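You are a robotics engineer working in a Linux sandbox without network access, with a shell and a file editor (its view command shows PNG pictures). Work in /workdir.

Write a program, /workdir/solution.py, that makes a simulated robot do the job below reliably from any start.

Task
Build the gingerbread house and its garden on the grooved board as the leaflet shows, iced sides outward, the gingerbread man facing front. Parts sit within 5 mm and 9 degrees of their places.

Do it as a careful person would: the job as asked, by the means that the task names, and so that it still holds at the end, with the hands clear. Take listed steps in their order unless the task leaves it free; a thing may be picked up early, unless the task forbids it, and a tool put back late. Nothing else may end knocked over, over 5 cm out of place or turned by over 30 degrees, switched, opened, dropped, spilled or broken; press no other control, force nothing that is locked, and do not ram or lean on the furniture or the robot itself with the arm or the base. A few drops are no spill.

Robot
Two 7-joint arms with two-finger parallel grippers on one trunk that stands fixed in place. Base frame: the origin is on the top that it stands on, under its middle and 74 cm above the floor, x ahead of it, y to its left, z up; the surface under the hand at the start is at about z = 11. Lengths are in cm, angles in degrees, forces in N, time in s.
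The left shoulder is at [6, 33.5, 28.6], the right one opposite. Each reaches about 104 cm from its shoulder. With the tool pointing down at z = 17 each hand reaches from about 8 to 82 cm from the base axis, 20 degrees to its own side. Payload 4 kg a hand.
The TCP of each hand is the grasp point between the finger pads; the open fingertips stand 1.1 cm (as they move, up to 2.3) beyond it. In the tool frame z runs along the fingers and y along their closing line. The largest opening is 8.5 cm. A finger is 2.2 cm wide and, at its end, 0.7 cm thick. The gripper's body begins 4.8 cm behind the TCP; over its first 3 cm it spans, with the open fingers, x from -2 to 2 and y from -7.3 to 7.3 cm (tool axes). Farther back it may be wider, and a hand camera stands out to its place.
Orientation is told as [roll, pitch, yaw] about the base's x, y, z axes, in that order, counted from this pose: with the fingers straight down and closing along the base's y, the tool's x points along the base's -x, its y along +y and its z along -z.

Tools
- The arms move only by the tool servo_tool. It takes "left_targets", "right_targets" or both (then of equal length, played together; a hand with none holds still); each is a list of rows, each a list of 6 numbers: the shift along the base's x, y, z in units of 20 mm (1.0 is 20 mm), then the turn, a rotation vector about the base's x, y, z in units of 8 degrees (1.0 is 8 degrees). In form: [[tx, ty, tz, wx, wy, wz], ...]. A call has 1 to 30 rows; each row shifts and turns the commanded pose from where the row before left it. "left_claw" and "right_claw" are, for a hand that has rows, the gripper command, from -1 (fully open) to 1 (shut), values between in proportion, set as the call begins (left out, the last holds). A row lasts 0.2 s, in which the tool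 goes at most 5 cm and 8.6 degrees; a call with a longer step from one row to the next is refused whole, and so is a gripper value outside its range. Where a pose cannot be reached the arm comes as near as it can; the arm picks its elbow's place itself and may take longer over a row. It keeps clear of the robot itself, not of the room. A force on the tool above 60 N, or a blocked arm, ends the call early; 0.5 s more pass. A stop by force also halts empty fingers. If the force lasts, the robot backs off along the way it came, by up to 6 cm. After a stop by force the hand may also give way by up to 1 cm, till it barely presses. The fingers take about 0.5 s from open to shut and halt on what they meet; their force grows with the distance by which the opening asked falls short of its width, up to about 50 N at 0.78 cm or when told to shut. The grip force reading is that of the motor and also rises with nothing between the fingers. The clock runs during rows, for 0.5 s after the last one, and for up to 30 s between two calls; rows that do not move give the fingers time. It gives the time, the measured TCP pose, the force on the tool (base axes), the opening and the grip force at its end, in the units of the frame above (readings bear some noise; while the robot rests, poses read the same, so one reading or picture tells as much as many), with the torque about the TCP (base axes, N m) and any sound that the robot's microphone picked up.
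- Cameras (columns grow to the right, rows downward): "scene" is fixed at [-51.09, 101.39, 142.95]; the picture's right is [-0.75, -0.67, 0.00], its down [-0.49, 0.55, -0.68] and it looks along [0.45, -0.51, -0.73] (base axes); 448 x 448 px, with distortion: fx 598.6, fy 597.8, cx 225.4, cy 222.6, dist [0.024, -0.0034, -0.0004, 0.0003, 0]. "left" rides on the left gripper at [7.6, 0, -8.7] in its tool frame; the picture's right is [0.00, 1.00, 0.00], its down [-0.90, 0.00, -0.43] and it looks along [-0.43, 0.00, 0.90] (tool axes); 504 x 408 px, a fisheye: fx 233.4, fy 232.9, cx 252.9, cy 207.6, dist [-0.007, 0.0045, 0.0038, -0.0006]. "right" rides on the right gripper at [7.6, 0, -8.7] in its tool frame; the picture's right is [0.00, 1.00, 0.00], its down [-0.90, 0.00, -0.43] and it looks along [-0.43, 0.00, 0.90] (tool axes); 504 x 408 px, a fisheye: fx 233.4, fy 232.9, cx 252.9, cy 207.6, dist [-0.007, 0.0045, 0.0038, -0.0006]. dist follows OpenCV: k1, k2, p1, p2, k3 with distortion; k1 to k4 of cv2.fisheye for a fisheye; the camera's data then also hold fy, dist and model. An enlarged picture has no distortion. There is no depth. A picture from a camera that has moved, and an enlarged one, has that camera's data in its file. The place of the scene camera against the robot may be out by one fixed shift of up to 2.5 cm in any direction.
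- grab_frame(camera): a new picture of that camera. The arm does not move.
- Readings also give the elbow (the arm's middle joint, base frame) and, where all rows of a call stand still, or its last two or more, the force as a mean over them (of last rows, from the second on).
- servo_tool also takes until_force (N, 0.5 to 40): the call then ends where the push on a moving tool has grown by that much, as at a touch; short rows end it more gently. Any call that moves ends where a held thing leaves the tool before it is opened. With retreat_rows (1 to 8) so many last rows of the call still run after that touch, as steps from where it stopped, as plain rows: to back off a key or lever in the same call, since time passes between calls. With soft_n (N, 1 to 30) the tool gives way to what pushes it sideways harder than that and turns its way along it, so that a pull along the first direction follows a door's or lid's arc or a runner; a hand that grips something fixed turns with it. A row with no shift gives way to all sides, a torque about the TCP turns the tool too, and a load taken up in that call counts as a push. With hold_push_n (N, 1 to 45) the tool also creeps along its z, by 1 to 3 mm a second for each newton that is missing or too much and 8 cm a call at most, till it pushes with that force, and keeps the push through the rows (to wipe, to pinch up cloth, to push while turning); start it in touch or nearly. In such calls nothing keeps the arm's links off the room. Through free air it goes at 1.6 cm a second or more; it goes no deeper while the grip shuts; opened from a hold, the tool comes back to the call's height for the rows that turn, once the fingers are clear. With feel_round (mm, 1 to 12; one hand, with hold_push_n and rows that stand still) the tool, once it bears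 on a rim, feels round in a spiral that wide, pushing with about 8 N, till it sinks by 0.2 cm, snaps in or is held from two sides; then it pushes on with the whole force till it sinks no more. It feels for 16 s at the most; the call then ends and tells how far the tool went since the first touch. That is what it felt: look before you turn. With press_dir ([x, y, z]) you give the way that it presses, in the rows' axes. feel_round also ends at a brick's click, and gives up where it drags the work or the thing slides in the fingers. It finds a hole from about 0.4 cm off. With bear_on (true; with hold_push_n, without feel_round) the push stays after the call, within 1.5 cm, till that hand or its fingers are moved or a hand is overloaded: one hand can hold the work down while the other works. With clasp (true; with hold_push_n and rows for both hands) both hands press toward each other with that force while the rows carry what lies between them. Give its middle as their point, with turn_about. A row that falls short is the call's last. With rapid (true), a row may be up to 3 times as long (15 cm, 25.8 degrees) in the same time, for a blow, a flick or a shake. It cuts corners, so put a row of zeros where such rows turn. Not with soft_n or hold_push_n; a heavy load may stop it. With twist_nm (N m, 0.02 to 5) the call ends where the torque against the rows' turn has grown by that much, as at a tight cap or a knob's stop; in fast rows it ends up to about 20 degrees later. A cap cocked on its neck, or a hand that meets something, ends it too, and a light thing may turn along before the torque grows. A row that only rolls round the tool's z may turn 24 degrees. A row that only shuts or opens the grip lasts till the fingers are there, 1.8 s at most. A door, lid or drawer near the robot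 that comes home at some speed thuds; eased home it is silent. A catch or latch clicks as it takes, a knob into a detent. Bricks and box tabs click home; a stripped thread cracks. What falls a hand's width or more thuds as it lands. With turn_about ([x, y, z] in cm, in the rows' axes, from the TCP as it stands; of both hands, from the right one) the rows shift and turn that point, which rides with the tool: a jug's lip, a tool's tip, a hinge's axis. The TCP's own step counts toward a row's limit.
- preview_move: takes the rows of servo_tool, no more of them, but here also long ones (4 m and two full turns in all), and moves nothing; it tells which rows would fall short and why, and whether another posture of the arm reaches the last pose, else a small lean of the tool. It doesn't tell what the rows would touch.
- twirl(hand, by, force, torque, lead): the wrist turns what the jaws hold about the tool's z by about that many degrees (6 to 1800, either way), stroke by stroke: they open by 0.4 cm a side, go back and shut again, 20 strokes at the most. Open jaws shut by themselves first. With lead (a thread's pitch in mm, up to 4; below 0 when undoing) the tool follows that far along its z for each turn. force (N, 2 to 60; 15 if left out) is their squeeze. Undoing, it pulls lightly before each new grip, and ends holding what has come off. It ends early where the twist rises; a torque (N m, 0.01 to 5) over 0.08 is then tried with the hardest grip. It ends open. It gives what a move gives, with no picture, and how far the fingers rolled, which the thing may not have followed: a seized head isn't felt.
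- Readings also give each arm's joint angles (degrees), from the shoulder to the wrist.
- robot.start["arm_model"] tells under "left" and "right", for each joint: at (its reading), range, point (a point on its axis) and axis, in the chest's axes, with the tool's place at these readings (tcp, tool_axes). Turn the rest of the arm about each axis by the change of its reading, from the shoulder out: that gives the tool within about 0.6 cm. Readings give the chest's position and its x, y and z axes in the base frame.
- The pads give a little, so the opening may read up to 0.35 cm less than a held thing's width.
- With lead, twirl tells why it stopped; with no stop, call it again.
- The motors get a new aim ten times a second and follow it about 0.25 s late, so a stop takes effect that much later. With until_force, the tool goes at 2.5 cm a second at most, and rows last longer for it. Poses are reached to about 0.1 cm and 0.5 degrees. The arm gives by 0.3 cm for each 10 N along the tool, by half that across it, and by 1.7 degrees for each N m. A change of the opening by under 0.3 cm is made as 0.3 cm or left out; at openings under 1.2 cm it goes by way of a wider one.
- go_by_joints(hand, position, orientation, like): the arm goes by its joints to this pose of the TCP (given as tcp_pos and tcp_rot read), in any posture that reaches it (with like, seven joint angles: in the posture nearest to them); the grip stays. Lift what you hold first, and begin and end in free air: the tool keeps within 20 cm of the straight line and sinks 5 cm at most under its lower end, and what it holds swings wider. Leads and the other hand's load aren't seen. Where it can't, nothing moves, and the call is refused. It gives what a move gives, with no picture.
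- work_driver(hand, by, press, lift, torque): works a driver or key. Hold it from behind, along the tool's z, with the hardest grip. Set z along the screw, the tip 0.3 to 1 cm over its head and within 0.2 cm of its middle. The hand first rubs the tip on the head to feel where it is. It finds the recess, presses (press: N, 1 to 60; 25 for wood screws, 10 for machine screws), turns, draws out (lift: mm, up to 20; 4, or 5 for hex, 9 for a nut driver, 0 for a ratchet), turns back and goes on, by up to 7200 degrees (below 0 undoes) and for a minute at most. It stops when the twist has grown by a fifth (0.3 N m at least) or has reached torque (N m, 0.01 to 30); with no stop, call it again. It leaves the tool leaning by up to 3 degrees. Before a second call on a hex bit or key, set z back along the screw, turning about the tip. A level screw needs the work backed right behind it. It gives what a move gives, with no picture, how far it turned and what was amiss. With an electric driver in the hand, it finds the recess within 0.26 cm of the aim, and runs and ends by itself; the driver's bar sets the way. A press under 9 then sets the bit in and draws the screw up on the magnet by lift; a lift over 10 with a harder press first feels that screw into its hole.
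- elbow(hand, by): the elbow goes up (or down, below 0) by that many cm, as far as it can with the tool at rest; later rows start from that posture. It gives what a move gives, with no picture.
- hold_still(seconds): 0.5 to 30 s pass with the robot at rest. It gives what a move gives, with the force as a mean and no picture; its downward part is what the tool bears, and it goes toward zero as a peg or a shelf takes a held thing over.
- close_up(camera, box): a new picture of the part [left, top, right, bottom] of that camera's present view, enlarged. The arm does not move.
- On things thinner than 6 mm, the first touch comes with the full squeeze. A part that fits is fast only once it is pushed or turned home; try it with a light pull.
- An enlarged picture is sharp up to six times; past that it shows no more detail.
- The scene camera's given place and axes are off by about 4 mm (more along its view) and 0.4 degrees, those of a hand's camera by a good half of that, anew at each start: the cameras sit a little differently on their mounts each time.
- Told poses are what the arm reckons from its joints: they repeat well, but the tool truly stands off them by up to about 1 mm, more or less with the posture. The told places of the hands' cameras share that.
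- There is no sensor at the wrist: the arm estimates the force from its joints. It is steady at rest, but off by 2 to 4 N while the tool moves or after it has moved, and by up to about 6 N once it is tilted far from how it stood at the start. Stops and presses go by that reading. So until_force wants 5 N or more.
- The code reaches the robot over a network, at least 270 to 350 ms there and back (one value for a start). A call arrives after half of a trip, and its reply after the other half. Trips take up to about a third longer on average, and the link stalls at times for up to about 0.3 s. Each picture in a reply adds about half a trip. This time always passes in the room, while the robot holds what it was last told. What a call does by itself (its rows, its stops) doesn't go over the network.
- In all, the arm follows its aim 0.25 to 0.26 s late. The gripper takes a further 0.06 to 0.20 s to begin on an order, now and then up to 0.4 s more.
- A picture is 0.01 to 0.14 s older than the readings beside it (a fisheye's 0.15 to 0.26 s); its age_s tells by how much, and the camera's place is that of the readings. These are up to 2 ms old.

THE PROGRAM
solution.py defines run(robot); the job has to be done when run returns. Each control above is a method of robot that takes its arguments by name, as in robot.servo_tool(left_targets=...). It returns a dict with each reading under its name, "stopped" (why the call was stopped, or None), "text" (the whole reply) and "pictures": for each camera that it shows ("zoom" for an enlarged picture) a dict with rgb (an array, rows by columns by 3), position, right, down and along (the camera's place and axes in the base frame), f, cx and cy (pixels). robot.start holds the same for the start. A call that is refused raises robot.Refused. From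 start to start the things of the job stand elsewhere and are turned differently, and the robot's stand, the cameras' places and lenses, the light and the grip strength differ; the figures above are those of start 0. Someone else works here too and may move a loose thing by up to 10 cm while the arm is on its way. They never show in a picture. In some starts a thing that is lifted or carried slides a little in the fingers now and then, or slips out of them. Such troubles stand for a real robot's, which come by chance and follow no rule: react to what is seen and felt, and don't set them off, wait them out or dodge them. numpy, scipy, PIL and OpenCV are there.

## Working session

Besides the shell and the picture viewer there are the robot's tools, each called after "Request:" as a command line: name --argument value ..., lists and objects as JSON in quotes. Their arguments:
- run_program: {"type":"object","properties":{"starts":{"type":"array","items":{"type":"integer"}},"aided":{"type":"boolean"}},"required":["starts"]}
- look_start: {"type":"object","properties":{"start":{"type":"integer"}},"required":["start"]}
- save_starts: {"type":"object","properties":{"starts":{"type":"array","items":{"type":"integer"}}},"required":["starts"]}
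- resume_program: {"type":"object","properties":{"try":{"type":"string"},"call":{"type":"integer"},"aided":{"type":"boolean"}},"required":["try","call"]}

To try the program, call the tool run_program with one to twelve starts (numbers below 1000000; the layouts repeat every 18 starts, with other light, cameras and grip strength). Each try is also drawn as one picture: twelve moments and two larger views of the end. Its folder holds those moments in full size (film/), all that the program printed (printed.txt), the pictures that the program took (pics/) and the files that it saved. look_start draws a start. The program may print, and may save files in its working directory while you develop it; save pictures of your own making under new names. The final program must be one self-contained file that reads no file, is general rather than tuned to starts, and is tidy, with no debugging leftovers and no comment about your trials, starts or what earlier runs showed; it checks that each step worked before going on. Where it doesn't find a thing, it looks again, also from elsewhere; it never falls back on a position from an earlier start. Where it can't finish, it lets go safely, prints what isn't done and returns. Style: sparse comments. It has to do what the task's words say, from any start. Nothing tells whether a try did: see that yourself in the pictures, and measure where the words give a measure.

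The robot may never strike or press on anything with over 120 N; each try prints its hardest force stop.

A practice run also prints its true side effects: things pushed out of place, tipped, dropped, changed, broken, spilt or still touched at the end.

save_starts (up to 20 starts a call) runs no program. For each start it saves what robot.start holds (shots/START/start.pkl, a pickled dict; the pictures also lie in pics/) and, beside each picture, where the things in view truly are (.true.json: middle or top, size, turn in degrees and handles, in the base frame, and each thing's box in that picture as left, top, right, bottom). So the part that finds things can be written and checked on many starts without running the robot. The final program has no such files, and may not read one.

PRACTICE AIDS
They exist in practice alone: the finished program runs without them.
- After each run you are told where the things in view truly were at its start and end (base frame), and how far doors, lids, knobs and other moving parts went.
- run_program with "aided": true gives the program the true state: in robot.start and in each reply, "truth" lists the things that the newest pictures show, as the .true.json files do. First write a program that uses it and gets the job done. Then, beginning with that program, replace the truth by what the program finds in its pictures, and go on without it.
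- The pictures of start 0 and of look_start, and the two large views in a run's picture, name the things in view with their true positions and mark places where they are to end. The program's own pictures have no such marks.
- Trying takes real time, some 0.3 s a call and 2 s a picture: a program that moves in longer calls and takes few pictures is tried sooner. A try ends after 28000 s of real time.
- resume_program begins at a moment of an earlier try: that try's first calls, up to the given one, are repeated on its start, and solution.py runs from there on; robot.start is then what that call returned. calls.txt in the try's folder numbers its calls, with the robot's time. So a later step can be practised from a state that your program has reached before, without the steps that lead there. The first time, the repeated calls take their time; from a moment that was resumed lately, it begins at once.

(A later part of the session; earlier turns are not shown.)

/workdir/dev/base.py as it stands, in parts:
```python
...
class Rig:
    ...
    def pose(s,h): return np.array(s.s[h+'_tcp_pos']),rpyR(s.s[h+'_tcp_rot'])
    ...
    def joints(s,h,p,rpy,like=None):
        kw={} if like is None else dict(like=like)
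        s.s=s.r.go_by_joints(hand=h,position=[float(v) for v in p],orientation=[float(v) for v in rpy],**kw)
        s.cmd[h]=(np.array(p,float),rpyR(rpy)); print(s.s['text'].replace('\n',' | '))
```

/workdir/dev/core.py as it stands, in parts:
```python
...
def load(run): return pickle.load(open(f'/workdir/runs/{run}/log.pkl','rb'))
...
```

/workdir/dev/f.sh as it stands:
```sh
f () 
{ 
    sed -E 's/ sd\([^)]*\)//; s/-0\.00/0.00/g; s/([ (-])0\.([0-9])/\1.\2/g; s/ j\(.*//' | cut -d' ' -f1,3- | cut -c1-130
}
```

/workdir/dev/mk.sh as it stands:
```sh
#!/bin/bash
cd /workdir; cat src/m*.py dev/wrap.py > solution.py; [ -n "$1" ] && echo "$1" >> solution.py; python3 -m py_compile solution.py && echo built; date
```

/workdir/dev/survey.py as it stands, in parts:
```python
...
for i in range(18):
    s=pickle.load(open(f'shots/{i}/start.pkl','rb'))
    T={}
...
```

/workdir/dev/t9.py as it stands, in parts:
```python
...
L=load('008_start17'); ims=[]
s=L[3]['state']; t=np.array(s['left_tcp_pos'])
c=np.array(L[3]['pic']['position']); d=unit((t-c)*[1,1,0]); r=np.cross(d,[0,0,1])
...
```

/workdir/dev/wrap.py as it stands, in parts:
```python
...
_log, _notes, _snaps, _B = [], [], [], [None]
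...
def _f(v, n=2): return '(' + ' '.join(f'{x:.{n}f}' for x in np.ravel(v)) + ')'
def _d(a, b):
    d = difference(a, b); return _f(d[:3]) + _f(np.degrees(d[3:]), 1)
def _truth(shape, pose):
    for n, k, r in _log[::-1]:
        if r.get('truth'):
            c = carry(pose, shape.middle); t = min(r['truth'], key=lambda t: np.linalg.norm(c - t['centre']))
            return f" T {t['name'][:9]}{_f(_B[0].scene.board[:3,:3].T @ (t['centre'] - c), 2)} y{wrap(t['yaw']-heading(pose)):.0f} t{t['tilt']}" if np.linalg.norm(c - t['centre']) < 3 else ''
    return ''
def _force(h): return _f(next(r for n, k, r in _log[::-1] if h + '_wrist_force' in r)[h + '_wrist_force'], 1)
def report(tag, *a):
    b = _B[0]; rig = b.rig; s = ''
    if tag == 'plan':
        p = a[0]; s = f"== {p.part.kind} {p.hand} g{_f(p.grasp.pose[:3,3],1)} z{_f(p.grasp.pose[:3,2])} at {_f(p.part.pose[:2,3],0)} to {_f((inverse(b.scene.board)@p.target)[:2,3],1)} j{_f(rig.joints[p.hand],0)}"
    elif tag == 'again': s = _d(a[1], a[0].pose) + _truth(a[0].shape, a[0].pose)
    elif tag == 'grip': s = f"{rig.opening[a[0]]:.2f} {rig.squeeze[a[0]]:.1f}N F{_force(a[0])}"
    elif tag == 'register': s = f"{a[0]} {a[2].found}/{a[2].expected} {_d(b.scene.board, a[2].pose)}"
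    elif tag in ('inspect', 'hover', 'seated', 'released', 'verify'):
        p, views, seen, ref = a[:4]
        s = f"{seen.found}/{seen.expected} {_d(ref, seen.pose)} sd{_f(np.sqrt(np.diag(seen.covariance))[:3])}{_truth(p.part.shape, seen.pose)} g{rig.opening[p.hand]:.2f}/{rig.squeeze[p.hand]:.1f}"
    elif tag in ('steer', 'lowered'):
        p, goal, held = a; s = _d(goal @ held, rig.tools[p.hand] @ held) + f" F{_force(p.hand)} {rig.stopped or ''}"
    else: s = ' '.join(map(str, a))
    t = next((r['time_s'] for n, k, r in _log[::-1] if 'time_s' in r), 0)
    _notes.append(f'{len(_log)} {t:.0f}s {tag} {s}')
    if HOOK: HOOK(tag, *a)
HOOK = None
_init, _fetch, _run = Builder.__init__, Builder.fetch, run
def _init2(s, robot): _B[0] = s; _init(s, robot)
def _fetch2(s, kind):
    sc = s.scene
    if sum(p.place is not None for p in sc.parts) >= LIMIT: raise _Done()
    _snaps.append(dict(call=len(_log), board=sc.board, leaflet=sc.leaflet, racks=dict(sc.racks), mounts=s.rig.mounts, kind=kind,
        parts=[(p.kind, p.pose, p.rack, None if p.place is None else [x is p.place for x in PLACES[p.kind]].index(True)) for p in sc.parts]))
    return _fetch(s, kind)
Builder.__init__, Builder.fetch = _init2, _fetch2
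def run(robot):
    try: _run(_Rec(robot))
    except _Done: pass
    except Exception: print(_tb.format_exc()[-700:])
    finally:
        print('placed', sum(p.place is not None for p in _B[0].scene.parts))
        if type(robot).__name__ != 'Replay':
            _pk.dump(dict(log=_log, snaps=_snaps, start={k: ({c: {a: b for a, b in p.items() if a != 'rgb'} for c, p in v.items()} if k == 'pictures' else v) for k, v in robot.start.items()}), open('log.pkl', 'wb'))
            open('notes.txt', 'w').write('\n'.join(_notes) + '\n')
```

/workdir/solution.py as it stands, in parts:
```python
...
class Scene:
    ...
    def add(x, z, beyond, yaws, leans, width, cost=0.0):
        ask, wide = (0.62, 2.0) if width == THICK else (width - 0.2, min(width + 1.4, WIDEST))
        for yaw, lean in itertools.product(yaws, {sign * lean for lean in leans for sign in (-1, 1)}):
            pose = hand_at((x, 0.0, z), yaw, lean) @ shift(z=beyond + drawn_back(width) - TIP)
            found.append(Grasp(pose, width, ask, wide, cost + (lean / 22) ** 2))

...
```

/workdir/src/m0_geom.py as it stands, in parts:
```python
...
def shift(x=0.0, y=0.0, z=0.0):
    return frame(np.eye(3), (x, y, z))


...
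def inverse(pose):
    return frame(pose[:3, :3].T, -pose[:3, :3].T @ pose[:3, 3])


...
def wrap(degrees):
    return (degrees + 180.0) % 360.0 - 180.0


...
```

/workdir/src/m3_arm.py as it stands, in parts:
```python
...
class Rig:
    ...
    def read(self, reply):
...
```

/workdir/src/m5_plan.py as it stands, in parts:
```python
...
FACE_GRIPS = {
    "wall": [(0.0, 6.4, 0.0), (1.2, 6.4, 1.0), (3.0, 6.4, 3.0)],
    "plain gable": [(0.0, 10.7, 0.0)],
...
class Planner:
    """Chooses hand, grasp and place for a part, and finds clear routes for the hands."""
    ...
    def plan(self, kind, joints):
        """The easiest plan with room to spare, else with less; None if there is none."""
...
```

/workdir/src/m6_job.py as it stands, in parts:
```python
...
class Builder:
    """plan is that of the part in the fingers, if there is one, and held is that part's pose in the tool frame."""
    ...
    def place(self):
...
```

```bash
cd /workdir; python3 - <<'E'
import re
s=open('src/m5_plan.py').read()
s=s.replace('"wall": [(0.0, 6.4, 0.0), (1.2, 6.4, 1.0), (3.0, 6.4, 3.0)],','"wall": [(0.0, 6.4, 0.0), (0.0, 7.0, 0.4), (1.0, 7.0, 1.0), (1.8, 7.0, 1.8), (3.0, 6.4, 4.0)],')
open('src/m5_plan.py','w').write(s)
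E
python3 dev/u7.py 0 wall 0 0.1 16; python3 dev/u7.py 6 wall 0 0.1 16; sed -n 1,60p runs/013_start8/notes.txt | (source dev/f.sh; f)
```

```text
wall [38.484 31.546] board [37.939  1.628]
  left [x0.0,7.0 y0 l15 0.2doo p2.0 Lok Rok] [x0.0,7.0 y180 l-15 0.1doo p2.0 Lok Rok] [x-1.0,7.0 y0 l8 0.3doo p2.0 Lok Rok] [x-1.0,7.0 y180 l-8 0.3doo p2.0 Lok Rok] [x0.0,7.0 y0 l22 0.3doo p2.0 Lok Rok] [x0.0,7.0 y180 l-22 0.3doo p2.0 Lok Rok] [x-1.0,7.0 y0 l15 0.3doo p2.0 Lok Rok] [x-1.0,7.0 y180 l-15 0.3doo p2.0 Lok Rok] [x-1.8,7.0 y0 l0 0.3doo p2.0 Lok Rok] [x-1.8,7.0 y180 l0 0.3doo p2.0 Lok Rok] [x0.0,6.4 y0 l30 0.1doo p2.0 Rok] [x0.0,6.4 y180 l-30 0.1doo p2.0 Rok] [x-1.8,7.0 y0 l8 0.5doo p2.0 Lok Rok] [x-1.8,7.0 y180 l-8 0.5doo p2.0 Lok Rok] [x-1.0,7.0 y0 l22 0.6 p2.0 Rok] [x-1.0,7.0 y180 l-22 0.6 p2.0 Rok]
  right 
wall [28.722 31.768] board [25.13  -0.497]
  left [x0.0,7.0 y0 l22 0.3doo p2.0 Lok Rok] [x0.0,7.0 y180 l-22 0.3doo p2.0 Lok Rok] [x0.0,6.4 y0 l30 0.2doo p2.0 Rok] [x0.0,6.4 y180 l-30 0.1doo p2.0 Rok] [x-1.0,7.0 y0 l22 0.6 p2.0 Rok] [x-1.0,7.0 y180 l-22 0.6 p2.0 Rok] [x0.0,7.0 y0 l30 0.4doo p2.0 Rok] [x0.0,7.0 y180 l-30 0.3doo p2.0 Rok] [x-1.8,7.0 y0 l22 1.0 p2.0 Rok] [x-1.8,7.0 y180 l-22 1.0 p2.0 Rok] [x1.0,7.0 y0 l30 0.1doo p1.9 Lok Rok] [x1.0,7.0 y180 l-30 0.1doo p1.9 Lok Rok] [x-1.0,7.0 y0 l30 0.8 p2.0 Rok] [x-1.0,7.0 y180 l-30 0.8 p2.0 Rok] [x-1.8,7.0 y0 l30 1.2 p2.0 Rok] [x-1.8,7.0 y180 l-30 1.2 p2.0 Rok]
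  right [x-1.8,7.0 y0 l0 0.3doo p2.0 Rok Lok] [x-1.8,7.0 y180 l0 0.3doo p2.0 Rok Lok]
11 plan == plain gable right g(.0 -.0 11.7) z(.00 .00 -1.00) at (44 -16) to (-.0 10.1)
13 again (.02 -.09 .00)(.0 .0 -.4) T plain gab(.22 -.03 .05) y-0 t0
15 grip .68 3.1N F(-1.1 .9 .4)
18 register right 698/698 (-.17 -.04 -.12)(.1 -.0 .1)
19 register left 721/721 (.17 -.07 -.07)(-.0 .1 -.0)
20 inspect 177/207 (.10 -.02 -.15)(-.4 .4 .2) T plain gab(-.02 -.11 .03) y0 t0 g0.68/3.0
22 register right 563/563 (-.10 -.11 -.07)(.1 .0 .1)
23 register left 616/616 (.16 -.06 -.08)(-.0 .1 -.0)
24 hover 172/211 (-.02 .00 -.05)(-.2 .1 -.1) T plain gab(.12 -.10 .11) y-0 t1 g0.68/2.9
25 steer (-.02 .11 -.08)(.4 -.1 -.1) F(-1.5 1.0 -1.6) 
26 steer (-.03 -.02 .02)(-.3 .0 -.1) F(-.2 .4 -1.5) 
27 steer (.03 -.10 -.03)(-.3 .0 .4) F(-1.7 .7 -1.1) 
28 lowered (.00 .10 .01)(.4 -.1 -.1) F(-1.4 -.6 .0) 
29 register right 537/537 (-.09 -.10 -.04)(.2 -.0 .1)
30 register left 601/601 (.16 -.06 -.08)(-.0 .1 -.0)
31 seated 136/158 (.15 -.05 .39)(-.1 -.3 .1) T plain gab(.09 -.13 .16) y-0 t0 g0.68/2.7
33 register right 575/575 (-.08 -.12 -.12)(.2 -.1 .1)
34 register left 603/603 (.17 -.06 -.07)(-.0 .1 -.0)
35 released 168/227 (.04 .03 -.12)(.4 -.6 .3) T plain gab(-.06 -.11 .17) y-1 t0 g1.56/0.0
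35 plan == wall right g(.0 -.0 7.4) z(.00 .00 -1.00) at (39 -19) to (5.2 4.5)
37 again (.04 .04 .00)(.0 .0 .2) T window wa(.18 -.07 .00) y-0 t0
39 grip .68 2.5N F(-.8 -.2 -.4)
42 register right 590/590 (-.15 -.06 -.08)(.1 -.1 .0)
43 register left 603/603 (.17 -.06 -.08)(-.0 .1 -.0)
44 inspect 160/197 (.09 -.18 -.11)(-1.5 -.2 .1) T window wa(-.13 -.13 .04) y0 t0 g0.68/3.0
46 register right 269/269 (-.16 -.15 -.04)(.1 -.1 .1)
47 register left 507/507 (.17 -.06 -.09)(-.0 .1 -.0)
48 hover 109/113 (.00 .00 -.02)(-.1 -.3 .2) T window wa(-.15 -.20 .12) y-1 t2 g0.68/3.1
49 steer (.03 -.17 -.01)(-.1 -.4 .2) F(-.9 .6 -1.0) 
50 steer (-.05 .06 -.01)(.0 .3 -.3) F(-1.2 .1 -1.9) 
51 steer (-.02 -.01 -.02)(.1 .3 .2) F(-1.3 -.7 -2.2) 
52 lowered (-.03 .05 .10)(.0 -.4 .2) F(-1.9 -.2 3.8) 
53 register right 216/216 (-.15 -.15 -.02)(.1 -.1 .1)
54 register left 507/517 (.17 -.06 -.07)(-.0 .0 -.0)
55 seated 44/48 (-.06 .14 .20)(-.3 -.2 .4) T window wa(-.06 -.21 1.00) y-1 t1 g0.68/3.0
57 register right 302/302 (-.15 -.11 -.04)(.1 -.1 .1)
58 register left 525/525 (.17 -.06 -.08)(-.0 .1 -.0)
59 released 85/90 (-.11 .09 -.10)(.9 .2 .3) T window wa(.02 -.19 .10) y-1 t0 g1.56/0.0
59 plan == wall left g(-3.0 .0 7.4) z(.00 .00 -1.00) at (39 42) to (-5.2 4.5)
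61 again (.25 .18 .00)(.0 .0 .1) T window wa(-.36 -.22 .00) y-0 t0
63 grip .68 3.3N F(-.9 .7 1.1)
66 register left 526/526 (.09 -.11 -.08)(-.0 .1 .0)
67 register right 543/544 (-.10 -.11 -.02)(.0 -.1 .0)
68 inspect 123/157 (-.27 -.19 -.14)(-1.6 .4 -.5) T window wa(.10 -.10 -.01) y1 t0 g0.68/3.0
70 register left 147/147 (.13 -.11 -.04)(.0 -.0 -.0)
71 register right 446/447 (-.11 -.11 -.02)(.0 -.1 .0)
72 hover 112/118 (-.11 -.01 -.03)(-.0 .2 .2) T window wa(.12 -.25 .12) y1 t1 g0.68/3.2
73 steer (.03 -.08 .06)(.0 .2 .1) F(-.1 .5 -.6) 
74 steer (-.04 .01 -.06)(.0 .2 .1) F(-.2 -.6 -.8) 
75 steer (.06 .00 .03)(-.1 -.5 .1) F(.4 -.1 -.5) 
76 lowered (.02 -.03 .08)(.0 -.0 -.3) F(.0 .4 1.0) 
77 register left 111/111 (.15 -.14 -.02)(.0 -.0 .1)
78 register right 446/468 (-.11 -.12 -.02)(.0 -.1 .0)
79 seated 37/64 (.04 .04 .14)(-.0 .3 -.1) T window wa(.14 -.27 1.06) y-0 t2 g0.68/2.9
81 register left 196/199 (.12 -.08 -.03)(.0 -.0 -.0)
82 register right 469/470 (-.10 -.11 -.03)(.0 -.1 .0)
83 released 101/124 (.07 .13 -.10)(-2.8 .0 -.2) T window wa(-.13 -.15 .10) y-0 t4 g1.56/0.1
83 plan == doorway gable left g(.0 -.0 11.7) z(.00 .00 -1.00) at (44 38) to (-.0 -1.1)
85 again (-.29 -.21 .00)(.0 .0 .0) T doorway g(-.06 -.02 .05) y-0 t0
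87 grip .68 3.4N F(.7 1.0 -.3)
```

```bash
cd /workdir; python3 - <<'E'
s=open('dev/wrap.py').read()
a=s.index('def report(tag'); b=s.index("    t = next((r['time_s']")
s=s[:a]+'''def report(tag, *a):
    b = _B[0]; rig = b.rig; s = ''
    if tag == 'plan':
        p = a[0]; s = f"== {p.part.kind} {p.hand} g{_f(p.grasp.pose[:3,3],1)} z{_f(p.grasp.pose[:3,2])} at {_f(p.part.pose[:2,3],0)} to {_f((inverse(b.scene.board)@p.target)[:2,3],1)} j{_f(rig.joints[p.hand],0)}"
    elif tag in ('again', 'near'): s = _d(a[1], a[0].pose) + _truth(a[0].shape, a[0].pose)
    elif tag == 'sighted': s = f"{a[2].found}/{a[2].expected}"
    elif tag == 'grip': s = f"{rig.opening[a[0]]:.2f} {rig.squeeze[a[0]]:.1f}N F{_force(a[0])} {rig.stopped or ''}"
    elif tag == 'register': s = f"{a[0]} {a[2].found}/{a[2].expected} {_d(b.scene.board, a[2].pose)}"
    elif tag in ('inspect', 'hover', 'probe', 'released', 'verify'):
        p, views, seen, ref = a[:4]
        s = f"{seen.found}/{seen.expected} {_d(ref, seen.pose)} sd{_f(np.sqrt(np.diag(seen.covariance))[:3])}{_truth(p.part.shape, seen.pose)} g{rig.opening[p.hand]:.2f}/{rig.squeeze[p.hand]:.1f}"
        if tag == 'hover': s += f" L{a[4].found}"
        if tag == 'probe': s += f" RISE {a[4]:.2f} dF {a[5]:.1f}"
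    elif tag == 'steer':
        p, goal, held = a; s = _d(goal @ held, rig.tools[p.hand] @ held) + f" F{_force(p.hand)} {rig.stopped or ''}"
    else: s = ' '.join(map(str, a))
    if _log and _log[-1][2].get('heard'): s += f" HEARD {_log[-1][2]['heard']}"
'''+s[b:]
s=s.replace("p.pose, p.rack, None","p.pose, p.home, None")
s=s.replace("Builder.__init__, Builder.fetch = _init2, _fetch2",'''Builder.__init__, Builder.fetch = _init2, _fetch2
INJECT, _tried, _off, _insert, _hover = [], set(), [None], Builder.insert, Planner.hover
def _insert2(s):
    key = round(s.rig.robot.start['left_tcp_pos'][0], 2)
    if key in INJECT and s.plan.place.probes and id(s.plan.place) not in _tried:
        rng = np.random.default_rng(len(_tried) + int(key * 100)); _tried.add(id(s.plan.place))
        d = np.zeros(3); d[1 if s.plan.part.kind in ('wall', 'plain gable', 'doorway gable') or rng.random() < .6 else 0] = rng.choice([-1, 1]) * rng.choice([.15, .2, .3])
        report('inject', d); _off[0] = s.plan.target[:3, :3] @ d
    try: return _insert(s)
    finally: _off[0] = None
def _hover2(s, *a): return _hover(s, *a) if _off[0] is None else shift(*_off[0]) @ _hover(s, *a)
Builder.insert, Planner.hover = _insert2, _hover2''')
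open('dev/wrap.py','w').write(s)
import pickle
print([(i,round(pickle.load(open(f'shots/{i}/start.pkl','rb'))['left_tcp_pos'][0],2)) for i in range(18)])
E
grep -n "heard" -r runs/013_start3/calls.txt | head -3
```

```text
[(0, 44.14), (1, 42.6), (2, 43.24), (3, 43.54), (4, 41.25), (5, 49.56), (6, 54.34), (7, 45.33), (8, 49.18), (9, 42.97), (10, 37.6), (11, 51.7), (12, 53.72), (13, 54.25), (14, 37.49), (15, 46.1), (16, 45.37), (17, 53.67)]
```

```bash
cd /workdir; dev/mk.sh "INJECT = [49.18, 51.7, 53.72, 53.67]"
```

```text
built
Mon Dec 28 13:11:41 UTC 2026
```

Request:
run_program --starts '[0,1,2,3,9,16,8,11,12,17]' --aided true

```text
start 0: the program ran to its end; ended at 680 s after 411 calls; force stops 0; side effects: none; picture: runs/014_start0/film.png
truly, at the start (base frame, cm): grooved board middle [37.9, 1.7, 0.9], turned -91.0 degrees; doorway gable middle [43.5, 28.5, 6.7], turned -90.0 degrees; plain gable middle [43.5, -26.5, 6.7], turned -90.0 degrees; biscuit door middle [38.5, 21.7, 3.1], turned -90.0 degrees; gingerbread man middle [38.5, -20.3, 3.9], turned -90.0 degrees; window wall middle [38.5, 31.7, 4.1], turned -90.0 degrees; lower tree half middle [33.5, 23.9, 4.3], turned -90.0 degrees; upper tree half middle [33.5, 33.1, 4.4], turned -90.0 degrees; biscuit fence middle [28.5, 32.5, 2.5], turned -90.0 degrees; candy post middle [15.1, 23.5, 3.2], turned -112.0 degrees; window wall middle [38.5, -29.7, 4.1], turned -90.0 degrees; lower tree half middle [33.5, -21.9, 4.3], turned -90.0 degrees; upper tree half middle [33.5, -31.1, 4.4], turned -90.0 degrees; biscuit fence middle [28.5, -30.5, 2.5], turned -90.0 degrees; candy post middle [17.4, 8.3, 3.2], turned 29.0 degrees; roof panel middle [36.2, 48.7, 1.3], turned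 -36.0 degrees
truly, at the end (base frame, cm): grooved board middle [37.9, 1.7, 0.9], turned -91.0 degrees; doorway gable middle [36.7, 1.7, 6.9], turned -91.0 degrees; plain gable middle [48.1, 1.5, 6.9], turned 89.0 degrees; biscuit door middle [34.5, 3.9, 3.3], turned 179.0 degrees; gingerbread man middle [31.8, -2.4, 4.1], turned -91.0 degrees; window wall middle [42.4, 6.7, 4.3], turned 179.0 degrees; lower tree half middle [33.3, 12.4, 4.5], turned -90.0 degrees; upper tree half middle [33.3, 12.4, 5.8], turned 179.0 degrees; biscuit fence middle [27.2, 10.4, 2.7], turned -91.0 degrees; candy post middle [27.0, -0.8, 3.8], turned -144.0 degrees; window wall middle [42.3, -3.5, 4.3], turned -1.0 degrees; lower tree half middle [33.0, -8.8, 4.5], turned -91.0 degrees; upper tree half middle [32.9, -8.8, 5.8], turned 179.0 degrees; biscuit fence middle [27.0, -6.6, 2.7], turned -91.0 degrees; candy post middle [27.2, 4.6, 3.8], turned 28.0 degrees; roof panel middle [42.5, 5.9, 11.2], turned -91.0 degrees
placed 17

start 1: the program ran to its end; ended at 447 s after 252 calls; force stops 0; side effects: gb roof0 broken; gb roof1 broken; picture: runs/014_start1/film.png
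truly, at the start (base frame, cm): grooved board middle [33.5, 22.0, 0.9], turned -92.0 degrees; doorway gable middle [43.5, 48.5, 6.7], turned -90.0 degrees; plain gable middle [43.5, -6.5, 6.7], turned -90.0 degrees; biscuit door middle [38.5, 41.7, 3.1], turned -90.0 degrees; gingerbread man middle [38.5, -0.3, 3.9], turned -90.0 degrees; window wall middle [38.5, 51.7, 4.1], turned -90.0 degrees; lower tree half middle [33.5, 43.9, 4.3], turned -90.0 degrees; upper tree half middle [33.5, 53.1, 4.4], turned -90.0 degrees; biscuit fence middle [28.5, 52.5, 2.5], turned -90.0 degrees; candy post middle [38.5, 60.3, 3.2], turned 134.0 degrees; window wall middle [38.5, -9.7, 4.1], turned -90.0 degrees; lower tree half middle [33.5, -1.9, 4.3], turned -90.0 degrees; upper tree half middle [33.5, -11.1, 4.4], turned -90.0 degrees; biscuit fence middle [28.5, -10.5, 2.5], turned -90.0 degrees; candy post middle [54.4, -4.5, 3.2], turned 85.0 degrees; roof panel middle [14.7, 65.8, 1.3], turned -90.0 degrees
truly, at the end (base frame, cm): grooved board middle [33.5, 22.0, 0.9], turned -92.0 degrees; doorway gable middle [32.3, 22.1, 6.9], turned -92.0 degrees; plain gable middle [43.7, 21.8, 6.9], turned 89.0 degrees; biscuit door middle [30.1, 24.3, 3.3], turned 179.0 degrees; gingerbread man middle [38.5, -0.3, 3.9], turned -90.0 degrees; window wall middle [38.1, 27.0, 4.3], turned 178.0 degrees; lower tree half middle [33.5, 43.9, 4.3], turned -90.0 degrees; upper tree half middle [33.5, 53.1, 4.4], turned -90.0 degrees; biscuit fence middle [28.5, 52.5, 2.5], turned -90.0 degrees; candy post middle [38.5, 60.3, 3.2], turned 134.0 degrees; window wall middle [37.9, 16.7, 4.3], turned -2.0 degrees; lower tree half middle [33.5, -1.9, 4.3], turned -90.0 degrees; upper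 tree half middle [33.5, -11.1, 4.4], turned -90.0 degrees; biscuit fence middle [28.5, -10.5, 2.5], turned -90.0 degrees; candy post middle [54.4, -4.5, 3.2], turned 85.0 degrees; roof panel middle [38.3, 26.5, 10.9], turned -92.0 degrees
Not finished: roof: it is gone
placed 6

start 2: the program ran to its end; ended at 593 s after 315 calls; force stops 0; side effects: gb roof0 broken; gb roof1 broken; picture: runs/014_start2/film.png
truly, at the start (base frame, cm): grooved board middle [30.0, 8.5, 0.9], turned -88.0 degrees; doorway gable middle [38.5, 38.5, 6.7], turned -90.0 degrees; plain gable middle [38.5, -16.5, 6.7], turned -90.0 degrees; biscuit door middle [33.5, 31.7, 3.1], turned -90.0 degrees; gingerbread man middle [33.5, -10.3, 3.9], turned -90.0 degrees; window wall middle [33.5, 41.7, 4.1], turned -90.0 degrees; lower tree half middle [28.5, 33.9, 4.3], turned -90.0 degrees; upper tree half middle [28.5, 43.1, 4.4], turned -90.0 degrees; biscuit fence middle [23.5, 42.5, 2.5], turned -90.0 degrees; candy post middle [15.9, 28.7, 3.2], turned -32.0 degrees; window wall middle [33.5, -19.7, 4.1], turned -90.0 degrees; lower tree half middle [28.5, -11.9, 4.3], turned -90.0 degrees; upper tree half middle [28.5, -21.1, 4.4], turned -90.0 degrees; biscuit fence middle [23.5, -20.5, 2.5], turned -90.0 degrees; candy post middle [51.8, -10.9, 3.2], turned -47.0 degrees; roof panel middle [17.9, 59.1, 1.3], turned 146.0 degrees
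truly, at the end (base frame, cm): grooved board middle [30.0, 8.5, 0.9], turned -88.0 degrees; doorway gable middle [28.9, 8.5, 6.9], turned -88.0 degrees; plain gable middle [40.2, 8.8, 6.9], turned 91.0 degrees; biscuit door middle [26.6, 10.7, 3.3], turned -178.0 degrees; gingerbread man middle [33.5, -10.3, 3.9], turned -90.0 degrees; window wall middle [34.4, 13.8, 4.3], turned -179.0 degrees; lower tree half middle [28.5, 33.9, 4.3], turned -90.0 degrees; upper tree half middle [28.5, 43.1, 4.4], turned -90.0 degrees; biscuit fence middle [23.5, 42.5, 2.5], turned -90.0 degrees; candy post middle [15.9, 28.7, 3.2], turned -32.0 degrees; window wall middle [34.7, 3.5, 4.3], turned 2.0 degrees; lower tree half middle [28.5, -11.9, 4.3], turned -90.0 degrees; upper tree half middle [28.5, -21.1, 4.4], turned -90.0 degrees; biscuit fence middle [23.5, -20.5, 2.5], turned -90.0 degrees; candy post middle [51.8, -10.9, 3.2], turned -47.0 degrees; roof panel middle [18.6, 59.9, 1.3], turned 145.0 degrees
Not finished: roof: it is nowhere to be seen
placed 5

start 3: the program ran to its end; ended at 742 s after 464 calls; force stops 0; side effects: none; picture: runs/014_start3/film.png
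truly, at the start (base frame, cm): grooved board middle [33.6, 9.1, 0.9], turned -88.0 degrees; doorway gable middle [43.5, 38.5, 6.7], turned -90.0 degrees; plain gable middle [43.5, -16.5, 6.7], turned -90.0 degrees; biscuit door middle [38.5, 31.7, 3.1], turned -90.0 degrees; gingerbread man middle [38.5, -10.3, 3.9], turned -90.0 degrees; window wall middle [38.5, 41.7, 4.1], turned -90.0 degrees; lower tree half middle [33.5, 33.9, 4.3], turned -90.0 degrees; upper tree half middle [33.5, 43.1, 4.4], turned -90.0 degrees; biscuit fence middle [28.5, 42.5, 2.5], turned -90.0 degrees; candy post middle [45.9, 28.2, 3.2], turned -32.0 degrees; window wall middle [38.5, -19.7, 4.1], turned -90.0 degrees; lower tree half middle [33.5, -11.9, 4.3], turned -90.0 degrees; upper tree half middle [33.5, -21.1, 4.4], turned -90.0 degrees; biscuit fence middle [28.5, -20.5, 2.5], turned -90.0 degrees; candy post middle [55.7, -16.7, 3.2], turned -8.0 degrees; roof panel middle [33.7, 59.6, 1.3], turned 75.0 degrees
truly, at the end (base frame, cm): grooved board middle [33.6, 9.2, 0.9], turned -88.0 degrees; doorway gable middle [32.4, 9.1, 6.9], turned -88.0 degrees; plain gable middle [43.7, 9.5, 6.9], turned 92.0 degrees; biscuit door middle [30.1, 11.3, 3.3], turned -178.0 degrees; gingerbread man middle [27.7, 4.7, 4.1], turned -88.0 degrees; window wall middle [37.9, 14.5, 4.3], turned -178.0 degrees; lower tree half middle [28.4, 19.6, 4.5], turned -88.0 degrees; upper tree half middle [28.4, 19.6, 5.8], turned -178.0 degrees; biscuit fence middle [22.5, 17.4, 3.3], turned 92.0 degrees; candy post middle [22.7, 11.5, 3.8], turned -90.0 degrees; window wall middle [38.2, 4.2, 4.3], turned 2.0 degrees; lower tree half middle [29.1, -1.6, 4.5], turned -89.0 degrees; upper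 tree half middle [29.1, -1.7, 5.8], turned -179.0 degrees; biscuit fence middle [23.1, 0.3, 2.7], turned -88.0 degrees; candy post middle [22.9, 6.1, 3.8], turned -37.0 degrees; roof panel middle [37.9, 13.8, 11.0], turned 92.0 degrees
placed 17

start 9: the program ran to its end; ended at 232 s after 143 calls; force stops 0; side effects: gb roof0 broken; gb roof0 is still touched; picture: runs/014_start9/film.png
truly, at the start (base frame, cm): grooved board middle [37.5, 11.2, 0.9], turned -94.0 degrees; doorway gable middle [43.5, 38.5, 6.7], turned -90.0 degrees; plain gable middle [43.5, -16.5, 6.7], turned -90.0 degrees; biscuit door middle [38.5, 31.7, 3.1], turned -90.0 degrees; gingerbread man middle [38.5, -10.3, 3.9], turned -90.0 degrees; window wall middle [38.5, 41.7, 4.1], turned -90.0 degrees; lower tree half middle [33.5, 33.9, 4.3], turned -90.0 degrees; upper tree half middle [33.5, 43.1, 4.4], turned -90.0 degrees; biscuit fence middle [28.5, 42.5, 2.5], turned -90.0 degrees; candy post middle [53.0, 41.1, 3.2], turned 45.0 degrees; window wall middle [38.5, -19.7, 4.1], turned -90.0 degrees; lower tree half middle [33.5, -11.9, 4.3], turned -90.0 degrees; upper tree half middle [33.5, -21.1, 4.4], turned -90.0 degrees; biscuit fence middle [28.5, -20.5, 2.5], turned -90.0 degrees; candy post middle [47.3, -7.2, 3.2], turned 42.0 degrees; roof panel middle [14.4, 48.8, 1.3], turned 145.0 degrees
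truly, at the end (base frame, cm): grooved board middle [37.5, 11.2, 0.9], turned -94.0 degrees; doorway gable middle [36.3, 11.3, 6.9], turned -94.0 degrees; plain gable middle [47.6, 10.5, 6.9], turned 86.0 degrees; biscuit door middle [34.2, 13.6, 3.3], turned 176.0 degrees; gingerbread man middle [38.5, -10.3, 3.9], turned -90.0 degrees; window wall middle [42.4, 16.0, 4.3], turned 176.0 degrees; lower tree half middle [33.5, 33.9, 4.3], turned -90.0 degrees; upper tree half middle [33.5, 43.1, 4.4], turned -90.0 degrees; biscuit fence middle [28.5, 42.5, 2.5], turned -90.0 degrees; candy post middle [53.0, 41.1, 3.2], turned 45.0 degrees; window wall middle [41.7, 5.8, 4.3], turned -4.0 degrees; lower tree half middle [33.5, -11.9, 4.3], turned -90.0 degrees; upper tree half middle [33.5, -21.1, 4.4], turned -90.0 degrees; biscuit fence middle [28.5, -20.5, 2.5], turned -90.0 degrees; candy post middle [47.3, -7.2, 3.2], turned 42.0 degrees; roof panel middle [31.1, 11.8, 22.7], turned 90.0 degrees
Not finished: roof: no clear way
placed 5

start 16: the program ran to its end; ended at 477 s after 255 calls; force stops 0; side effects: gb roof0 broken; gb roof1 broken; picture: runs/014_start16/film.png
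truly, at the start (base frame, cm): grooved board middle [37.9, -9.7, 0.9], turned -91.0 degrees; doorway gable middle [43.5, 18.5, 6.7], turned -90.0 degrees; plain gable middle [43.5, -36.5, 6.7], turned -90.0 degrees; biscuit door middle [38.5, 11.7, 3.1], turned -90.0 degrees; gingerbread man middle [38.5, -30.3, 3.9], turned -90.0 degrees; window wall middle [38.5, 21.7, 4.1], turned -90.0 degrees; lower tree half middle [33.5, 13.9, 4.3], turned -90.0 degrees; upper tree half middle [33.5, 23.1, 4.4], turned -90.0 degrees; biscuit fence middle [28.5, 22.5, 2.5], turned -90.0 degrees; candy post middle [55.6, 22.1, 3.2], turned 136.0 degrees; window wall middle [38.5, -39.7, 4.1], turned -90.0 degrees; lower tree half middle [33.5, -31.9, 4.3], turned -90.0 degrees; upper tree half middle [33.5, -41.1, 4.4], turned -90.0 degrees; biscuit fence middle [28.5, -40.5, 2.5], turned -90.0 degrees; candy post middle [21.7, -25.1, 3.2], turned 42.0 degrees; roof panel middle [21.9, 36.3, 1.3], turned -79.0 degrees
truly, at the end (base frame, cm): grooved board middle [37.9, -9.7, 0.9], turned -91.0 degrees; doorway gable middle [36.7, -9.7, 6.9], turned -91.0 degrees; plain gable middle [48.1, -9.9, 6.9], turned 89.0 degrees; biscuit door middle [34.5, -7.5, 3.3], turned 179.0 degrees; gingerbread man middle [38.5, -30.3, 3.9], turned -90.0 degrees; window wall middle [42.5, -4.7, 4.3], turned 179.0 degrees; lower tree half middle [33.5, 13.9, 4.3], turned -90.0 degrees; upper tree half middle [33.5, 23.1, 4.4], turned -90.0 degrees; biscuit fence middle [28.5, 22.5, 2.5], turned -90.0 degrees; candy post middle [55.6, 22.1, 3.2], turned 136.0 degrees; window wall middle [42.4, -15.0, 4.3], turned -1.0 degrees; lower tree half middle [33.5, -31.9, 4.3], turned -90.0 degrees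; upper tree half middle [33.5, -41.1, 4.4], turned -90.0 degrees; biscuit fence middle [28.5, -40.5, 2.5], turned -90.0 degrees; candy post middle [21.7, -25.1, 3.2], turned 42.0 degrees; roof panel middle [21.9, 36.3, 1.3], turned -79.0 degrees
Not finished: roof: it is gone
placed 6

start 8: the program ran to its end; ended at 245 s after 163 calls; force stops 0; side effects: gb wall0 is still touched; picture: runs/014_start8/film.png
truly, at the start (base frame, cm): grooved board middle [33.7, 8.8, 0.9], turned -90.0 degrees; doorway gable middle [43.5, 38.5, 6.7], turned -90.0 degrees; plain gable middle [43.5, -16.5, 6.7], turned -90.0 degrees; biscuit door middle [38.5, 31.7, 3.1], turned -90.0 degrees; gingerbread man middle [38.5, -10.3, 3.9], turned -90.0 degrees; window wall middle [38.5, 41.7, 4.1], turned -90.0 degrees; lower tree half middle [33.5, 33.9, 4.3], turned -90.0 degrees; upper tree half middle [33.5, 43.1, 4.4], turned -90.0 degrees; biscuit fence middle [28.5, 42.5, 2.5], turned -90.0 degrees; candy post middle [15.5, 39.8, 3.2], turned 168.0 degrees; window wall middle [38.5, -19.7, 4.1], turned -90.0 degrees; lower tree half middle [33.5, -11.9, 4.3], turned -90.0 degrees; upper tree half middle [33.5, -21.1, 4.4], turned -90.0 degrees; biscuit fence middle [28.5, -20.5, 2.5], turned -90.0 degrees; candy post middle [21.4, -9.0, 3.2], turned 32.0 degrees; roof panel middle [27.4, 60.8, 1.3], turned -65.0 degrees
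truly, at the end (base frame, cm): grooved board middle [33.7, 8.8, 0.9], turned -90.0 degrees; doorway gable middle [43.5, 38.5, 6.7], turned -90.0 degrees; plain gable middle [43.8, 8.9, 6.9], turned 90.0 degrees; biscuit door middle [38.5, 31.7, 3.1], turned -90.0 degrees; gingerbread man middle [38.5, -10.3, 3.9], turned -90.0 degrees; window wall middle [37.8, 13.6, 8.8], turned -180.0 degrees; lower tree half middle [33.5, 33.9, 4.3], turned -90.0 degrees; upper tree half middle [33.5, 43.1, 4.4], turned -90.0 degrees; biscuit fence middle [28.5, 42.5, 2.5], turned -90.0 degrees; candy post middle [15.5, 39.8, 3.2], turned 168.0 degrees; window wall middle [38.2, 3.7, 4.3], turned 0.0 degrees; lower tree half middle [33.5, -11.9, 4.3], turned -90.0 degrees; upper tree half middle [33.5, -21.1, 4.4], turned -90.0 degrees; biscuit fence middle [28.5, -20.5, 2.5], turned -90.0 degrees; candy post middle [21.4, -9.0, 3.2], turned 32.0 degrees; roof panel middle [27.4, 60.8, 1.3], turned -65.0 degrees
Not finished: wall: it does not go in
placed 2

start 11: the program ran to its end; ended at 854 s after 527 calls; force stops 0; side effects: none; picture: runs/014_start11/film.png
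truly, at the start (base frame, cm): grooved board middle [37.4, 6.7, 0.9], turned -97.0 degrees; doorway gable middle [43.5, 33.5, 6.7], turned -90.0 degrees; plain gable middle [43.5, -21.5, 6.7], turned -90.0 degrees; biscuit door middle [38.5, 26.7, 3.1], turned -90.0 degrees; gingerbread man middle [38.5, -15.3, 3.9], turned -90.0 degrees; window wall middle [38.5, 36.7, 4.1], turned -90.0 degrees; lower tree half middle [33.5, 28.9, 4.3], turned -90.0 degrees; upper tree half middle [33.5, 38.1, 4.4], turned -90.0 degrees; biscuit fence middle [28.5, 37.5, 2.5], turned -90.0 degrees; candy post middle [50.4, 37.4, 3.2], turned 50.0 degrees; window wall middle [38.5, -24.7, 4.1], turned -90.0 degrees; lower tree half middle [33.5, -16.9, 4.3], turned -90.0 degrees; upper tree half middle [33.5, -26.1, 4.4], turned -90.0 degrees; biscuit fence middle [28.5, -25.5, 2.5], turned -90.0 degrees; candy post middle [43.1, -34.5, 3.2], turned 72.0 degrees; roof panel middle [21.0, 53.2, 1.3], turned 104.0 degrees
truly, at the end (base frame, cm): grooved board middle [37.4, 6.7, 0.9], turned -97.0 degrees; doorway gable middle [36.3, 6.8, 6.9], turned -96.0 degrees; plain gable middle [47.5, 5.5, 6.9], turned 83.0 degrees; biscuit door middle [34.3, 9.2, 3.3], turned 174.0 degrees; gingerbread man middle [30.9, 3.2, 4.1], turned -97.0 degrees; window wall middle [42.4, 11.3, 4.3], turned 174.0 degrees; lower tree half middle [33.9, 17.8, 4.5], turned -97.0 degrees; upper tree half middle [33.9, 17.8, 5.8], turned 173.0 degrees; biscuit fence middle [27.7, 16.3, 3.3], turned 84.0 degrees; candy post middle [27.0, 10.6, 3.8], turned 13.0 degrees; window wall middle [41.4, 1.1, 4.3], turned -7.0 degrees; lower tree half middle [31.4, -3.3, 4.5], turned -97.0 degrees; upper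 tree half middle [31.5, -3.4, 5.8], turned 173.0 degrees; biscuit fence middle [25.7, -0.5, 2.7], turned -97.0 degrees; candy post middle [26.6, 5.4, 3.8], turned 176.0 degrees; roof panel middle [42.4, 10.6, 11.1], turned 82.0 degrees
placed 17

start 12: the program ran to its end; ended at 421 s after 244 calls; force stops 0; side effects: gb roof0 broken; picture: runs/014_start12/film.png
truly, at the start (base frame, cm): grooved board middle [32.5, 2.3, 0.9], turned -85.0 degrees; doorway gable middle [43.5, 28.5, 6.7], turned -90.0 degrees; plain gable middle [43.5, -26.5, 6.7], turned -90.0 degrees; biscuit door middle [38.5, 21.7, 3.1], turned -90.0 degrees; gingerbread man middle [38.5, -20.3, 3.9], turned -90.0 degrees; window wall middle [38.5, 31.7, 4.1], turned -90.0 degrees; lower tree half middle [33.5, 23.9, 4.3], turned -90.0 degrees; upper tree half middle [33.5, 33.1, 4.4], turned -90.0 degrees; biscuit fence middle [28.5, 32.5, 2.5], turned -90.0 degrees; candy post middle [44.5, 42.3, 3.2], turned -58.0 degrees; window wall middle [38.5, -29.7, 4.1], turned -90.0 degrees; lower tree half middle [33.5, -21.9, 4.3], turned -90.0 degrees; upper tree half middle [33.5, -31.1, 4.4], turned -90.0 degrees; biscuit fence middle [28.5, -30.5, 2.5], turned -90.0 degrees; candy post middle [40.6, -40.4, 3.2], turned 158.0 degrees; roof panel middle [26.4, 51.4, 1.3], turned 23.0 degrees
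truly, at the end (base frame, cm): grooved board middle [32.5, 2.3, 0.9], turned -85.0 degrees; doorway gable middle [31.4, 2.2, 6.9], turned -85.0 degrees; plain gable middle [42.7, 3.2, 6.9], turned 95.0 degrees; biscuit door middle [28.9, 4.2, 3.3], turned -175.0 degrees; gingerbread man middle [38.5, -20.3, 3.9], turned -90.0 degrees; window wall middle [36.6, 7.8, 4.3], turned -175.0 degrees; lower tree half middle [33.5, 23.9, 4.3], turned -90.0 degrees; upper tree half middle [33.5, 33.1, 4.4], turned -90.0 degrees; biscuit fence middle [28.5, 32.5, 2.5], turned -90.0 degrees; candy post middle [44.5, 42.3, 3.2], turned -58.0 degrees; window wall middle [37.5, -2.4, 4.3], turned 5.0 degrees; lower tree half middle [33.5, -21.9, 4.3], turned -90.0 degrees; upper tree half middle [33.5, -31.1, 4.4], turned -90.0 degrees; biscuit fence middle [28.5, -30.5, 2.5], turned -90.0 degrees; candy post middle [40.6, -40.4, 3.2], turned 158.0 degrees; roof panel middle [26.4, 51.4, 1.3], turned 24.0 degrees
Not finished: roof: it is gone
placed 6

start 17: the program ran to its end; ended at 440 s after 257 calls; force stops 0; side effects: none; picture: runs/014_start17/film.png
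truly, at the start (base frame, cm): grooved board middle [32.3, 5.1, 0.9], turned -96.0 degrees; doorway gable middle [38.5, 33.5, 6.7], turned -90.0 degrees; plain gable middle [38.5, -21.5, 6.7], turned -90.0 degrees; biscuit door middle [33.5, 26.7, 3.1], turned -90.0 degrees; gingerbread man middle [33.5, -15.3, 3.9], turned -90.0 degrees; window wall middle [33.5, 36.7, 4.1], turned -90.0 degrees; lower tree half middle [28.5, 28.9, 4.3], turned -90.0 degrees; upper tree half middle [28.5, 38.1, 4.4], turned -90.0 degrees; biscuit fence middle [23.5, 37.5, 2.5], turned -90.0 degrees; candy post middle [51.3, 35.7, 3.2], turned 56.0 degrees; window wall middle [33.5, -24.7, 4.1], turned -90.0 degrees; lower tree half middle [28.5, -16.9, 4.3], turned -90.0 degrees; upper tree half middle [28.5, -26.1, 4.4], turned -90.0 degrees; biscuit fence middle [23.5, -25.5, 2.5], turned -90.0 degrees; candy post middle [15.7, -10.6, 3.2], turned -159.0 degrees; roof panel middle [43.6, 54.2, 1.3], turned 46.0 degrees
truly, at the end (base frame, cm): grooved board middle [32.3, 5.1, 0.9], turned -96.0 degrees; doorway gable middle [31.1, 5.2, 6.9], turned -96.0 degrees; plain gable middle [42.4, 4.2, 6.9], turned 84.0 degrees; biscuit door middle [29.1, 7.7, 3.3], turned 175.0 degrees; gingerbread man middle [33.5, -15.3, 3.9], turned -90.0 degrees; window wall middle [37.4, 9.8, 4.3], turned 174.0 degrees; lower tree half middle [28.5, 28.9, 4.3], turned -90.0 degrees; upper tree half middle [28.5, 38.1, 4.4], turned -90.0 degrees; biscuit fence middle [23.5, 37.5, 2.5], turned -90.0 degrees; candy post middle [51.3, 35.7, 3.2], turned 56.0 degrees; window wall middle [36.4, -0.4, 4.3], turned -5.0 degrees; lower tree half middle [28.5, -16.9, 4.3], turned -90.0 degrees; upper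 tree half middle [28.5, -26.1, 4.4], turned -90.0 degrees; biscuit fence middle [23.5, -25.5, 2.5], turned -90.0 degrees; candy post middle [15.7, -10.6, 3.2], turned -159.0 degrees; roof panel middle [37.1, 9.0, 11.2], turned -95.0 degrees
Not finished: chimney: the arms are in each other's way
placed 7
```

```bash
cd /workdir; source dev/f.sh; for s in 1 2 9; do echo "--- $s"; sed -n '/== roof/,$p' runs/014_start$s/notes.txt | grep -v "register" | head -24 | f; done; grep -c HEARD runs/014*/notes.txt
```

```text
--- 1
145 plan == roof left g(-.0 -.4 3.4) z(.00 .21 -.98) at (15 65) to (-3.5 4.5)
147 again (.17 -.09 .00)(.0 .0 .1) T roof pane(-.21 .05 .15) y179 t0
149 near (.01 .09 .00)(.0 .0 .1) T roof pane(-.21 .14 .15) y179 t0
151 grip 2.00 .0N F(.4 -2.0 .1) stopped in row 2 (left hand): the held thing left the tool; the commanded pose is now the measured
152 grip 2.00 .0N F(.6 -1.8 .1) 
154 grip 1.91 1.5N F(.4 -2.0 .1) 
156 grip 1.96 .4N F(.3 -2.1 .1) 
158 grip 1.91 2.7N F(.6 -1.8 .0) 
162 inspect 172/282 (.32 -.03 -.06)(.4 2.7 1.0) T roof pane(.26 -.06 .28) y180 t12 g1.91/2.6
165 hover 214/261 (.15 -.08 .11)(-.6 -2.4 -.5) T roof pane(.23 -.03 .50) y179 t37 g1.91/2.9 L217
166 steer (.05 -.04 .00)(.1 -.2 -.0) F(-1.6 -2.2 -.8) 
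167 steer (.00 .02 .02)(.1 -.2 -.0) F(-2.6 -1.9 1.1) 
171 released 141/180 (.05 -.28 -.03)(-.2 -.6 -1.1) T roof pane(-.44 -.07 -.15) y-179 t40 g2.99/0.1
171 plan == roof right g(.5 -.8 3.4) z(-.23 .39 -.89) at (15 -22) to (3.5 4.5)
173 again (.08 .03 .00)(.0 .0 -.1)
175 near (-.05 .09 .00)(.0 .0 .0)
177 grip 1.96 48.0N F(.6 .6 5.0) 
178 trouble stopped in row 1 (right hand): the held thing left the tool; the commanded pose is now the measured one
178 plan == roof right g(.5 -.8 3.4) z(-.23 .39 -.89) at (15 -22) to (3.5 4.5)
180 again (.00 .00 .00)(.0 .0 .0)
182 trouble it is gone
185 look_for roof 1
188 look_for roof 0
188 plan == roof right g(.5 -.8 3.4) z(-.23 .39 -.89) at (15 -22) to (3.5 4.5)
--- 2
129 plan == roof left g(-.0 -.4 3.4) z(.00 .21 -.98) at (18 59) to (-3.5 4.5)
132 again (.01 -.03 .00)(.0 .0 .0) T roof pane(-.06 -.05 .15) y0 t0
134 near (-.03 .03 .00)(.0 .0 .0) T roof pane(-.11 -.06 .15) y0 t0
136 grip 1.83 40.3N F(1.6 2.7 1.9) 
137 trouble stopped in row 1 (left hand): the held thing left the tool; the commanded pose is now the measured one
137 plan == roof left g(-.0 -.4 3.4) z(.00 .21 -.98) at (18 59) to (-3.5 4.5)
139 again (.00 .00 .00)(.0 .0 .0)
141 trouble it is gone
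141 plan == roof right g(-.0 -.4 3.4) z(.00 .21 -.98) at (34 -37) to (3.5 4.5)
143 again (.10 .04 .00)(.0 .0 .0)
145 near (.01 .04 .00)(.0 .0 .0)
147 grip 1.91 .1N F(-.6 -.9 -.8) stopped in row 2 (right hand): the held thing left the tool; the commanded pose is now the measur
148 grip 1.91 .0N F(-.5 -.9 -.7) 
150 grip 1.91 .1N F(-.5 -.9 -.8) 
152 grip 1.91 .0N F(-.4 -.9 -.7) 
154 grip 1.91 .1N F(-.5 -.9 -.7) 
157 trouble nothing between the fingers
157 plan == roof right g(-.0 -.4 3.4) z(.00 .21 -.98) at (34 -37) to (3.5 4.5)
159 again (.00 .00 .00)(.0 .0 .0)
161 trouble it is gone
164 look_for roof 2
167 look_for roof 2
170 look_for roof 2
173 look_for roof 2
--- 9
127 plan == roof left g(-.0 -.9 3.4) z(.00 .45 -.89) at (15 49) to (-3.5 4.5)
130 again (.07 .10 .00)(.0 .0 -.0) T roof pane(-.03 -.01 .15) y1 t0
132 near (-.03 .07 .00)(.0 .0 .0) T roof pane(-.11 .00 .15) y1 t0
134 grip 1.99 .1N F(.6 -.1 -.3) stopped in row 2 (left hand): the held thing left the tool; the commanded pose is now the measured
135 grip 1.99 .2N F(.5 .0 -.3) 
137 grip 1.99 .0N F(.7 -.2 -.4) 
139 grip 1.95 2.0N F(1.0 -.4 -.2) 
143 inspect 148/305 (.35 -.33 -.11)(.2 4.3 -.2) T roof pane(.26 -.38 .28) y2 t27 g1.95/1.9
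143 trouble no way to its place
143 trouble no clear way
143 trouble no clear way
143 trouble no clear way
143 trouble no clear way
143 trouble no clear way
143 trouble no clear way
143 trouble no clear way
143 trouble no clear way
runs/014_start0/notes.txt:0
runs/014_start1/notes.txt:0
runs/014_start11/notes.txt:0
runs/014_start12/notes.txt:0
runs/014_start16/notes.txt:0
runs/014_start17/notes.txt:0
runs/014_start2/notes.txt:0
runs/014_start3/notes.txt:0
runs/014_start8/notes.txt:0
runs/014_start9/notes.txt:0
```

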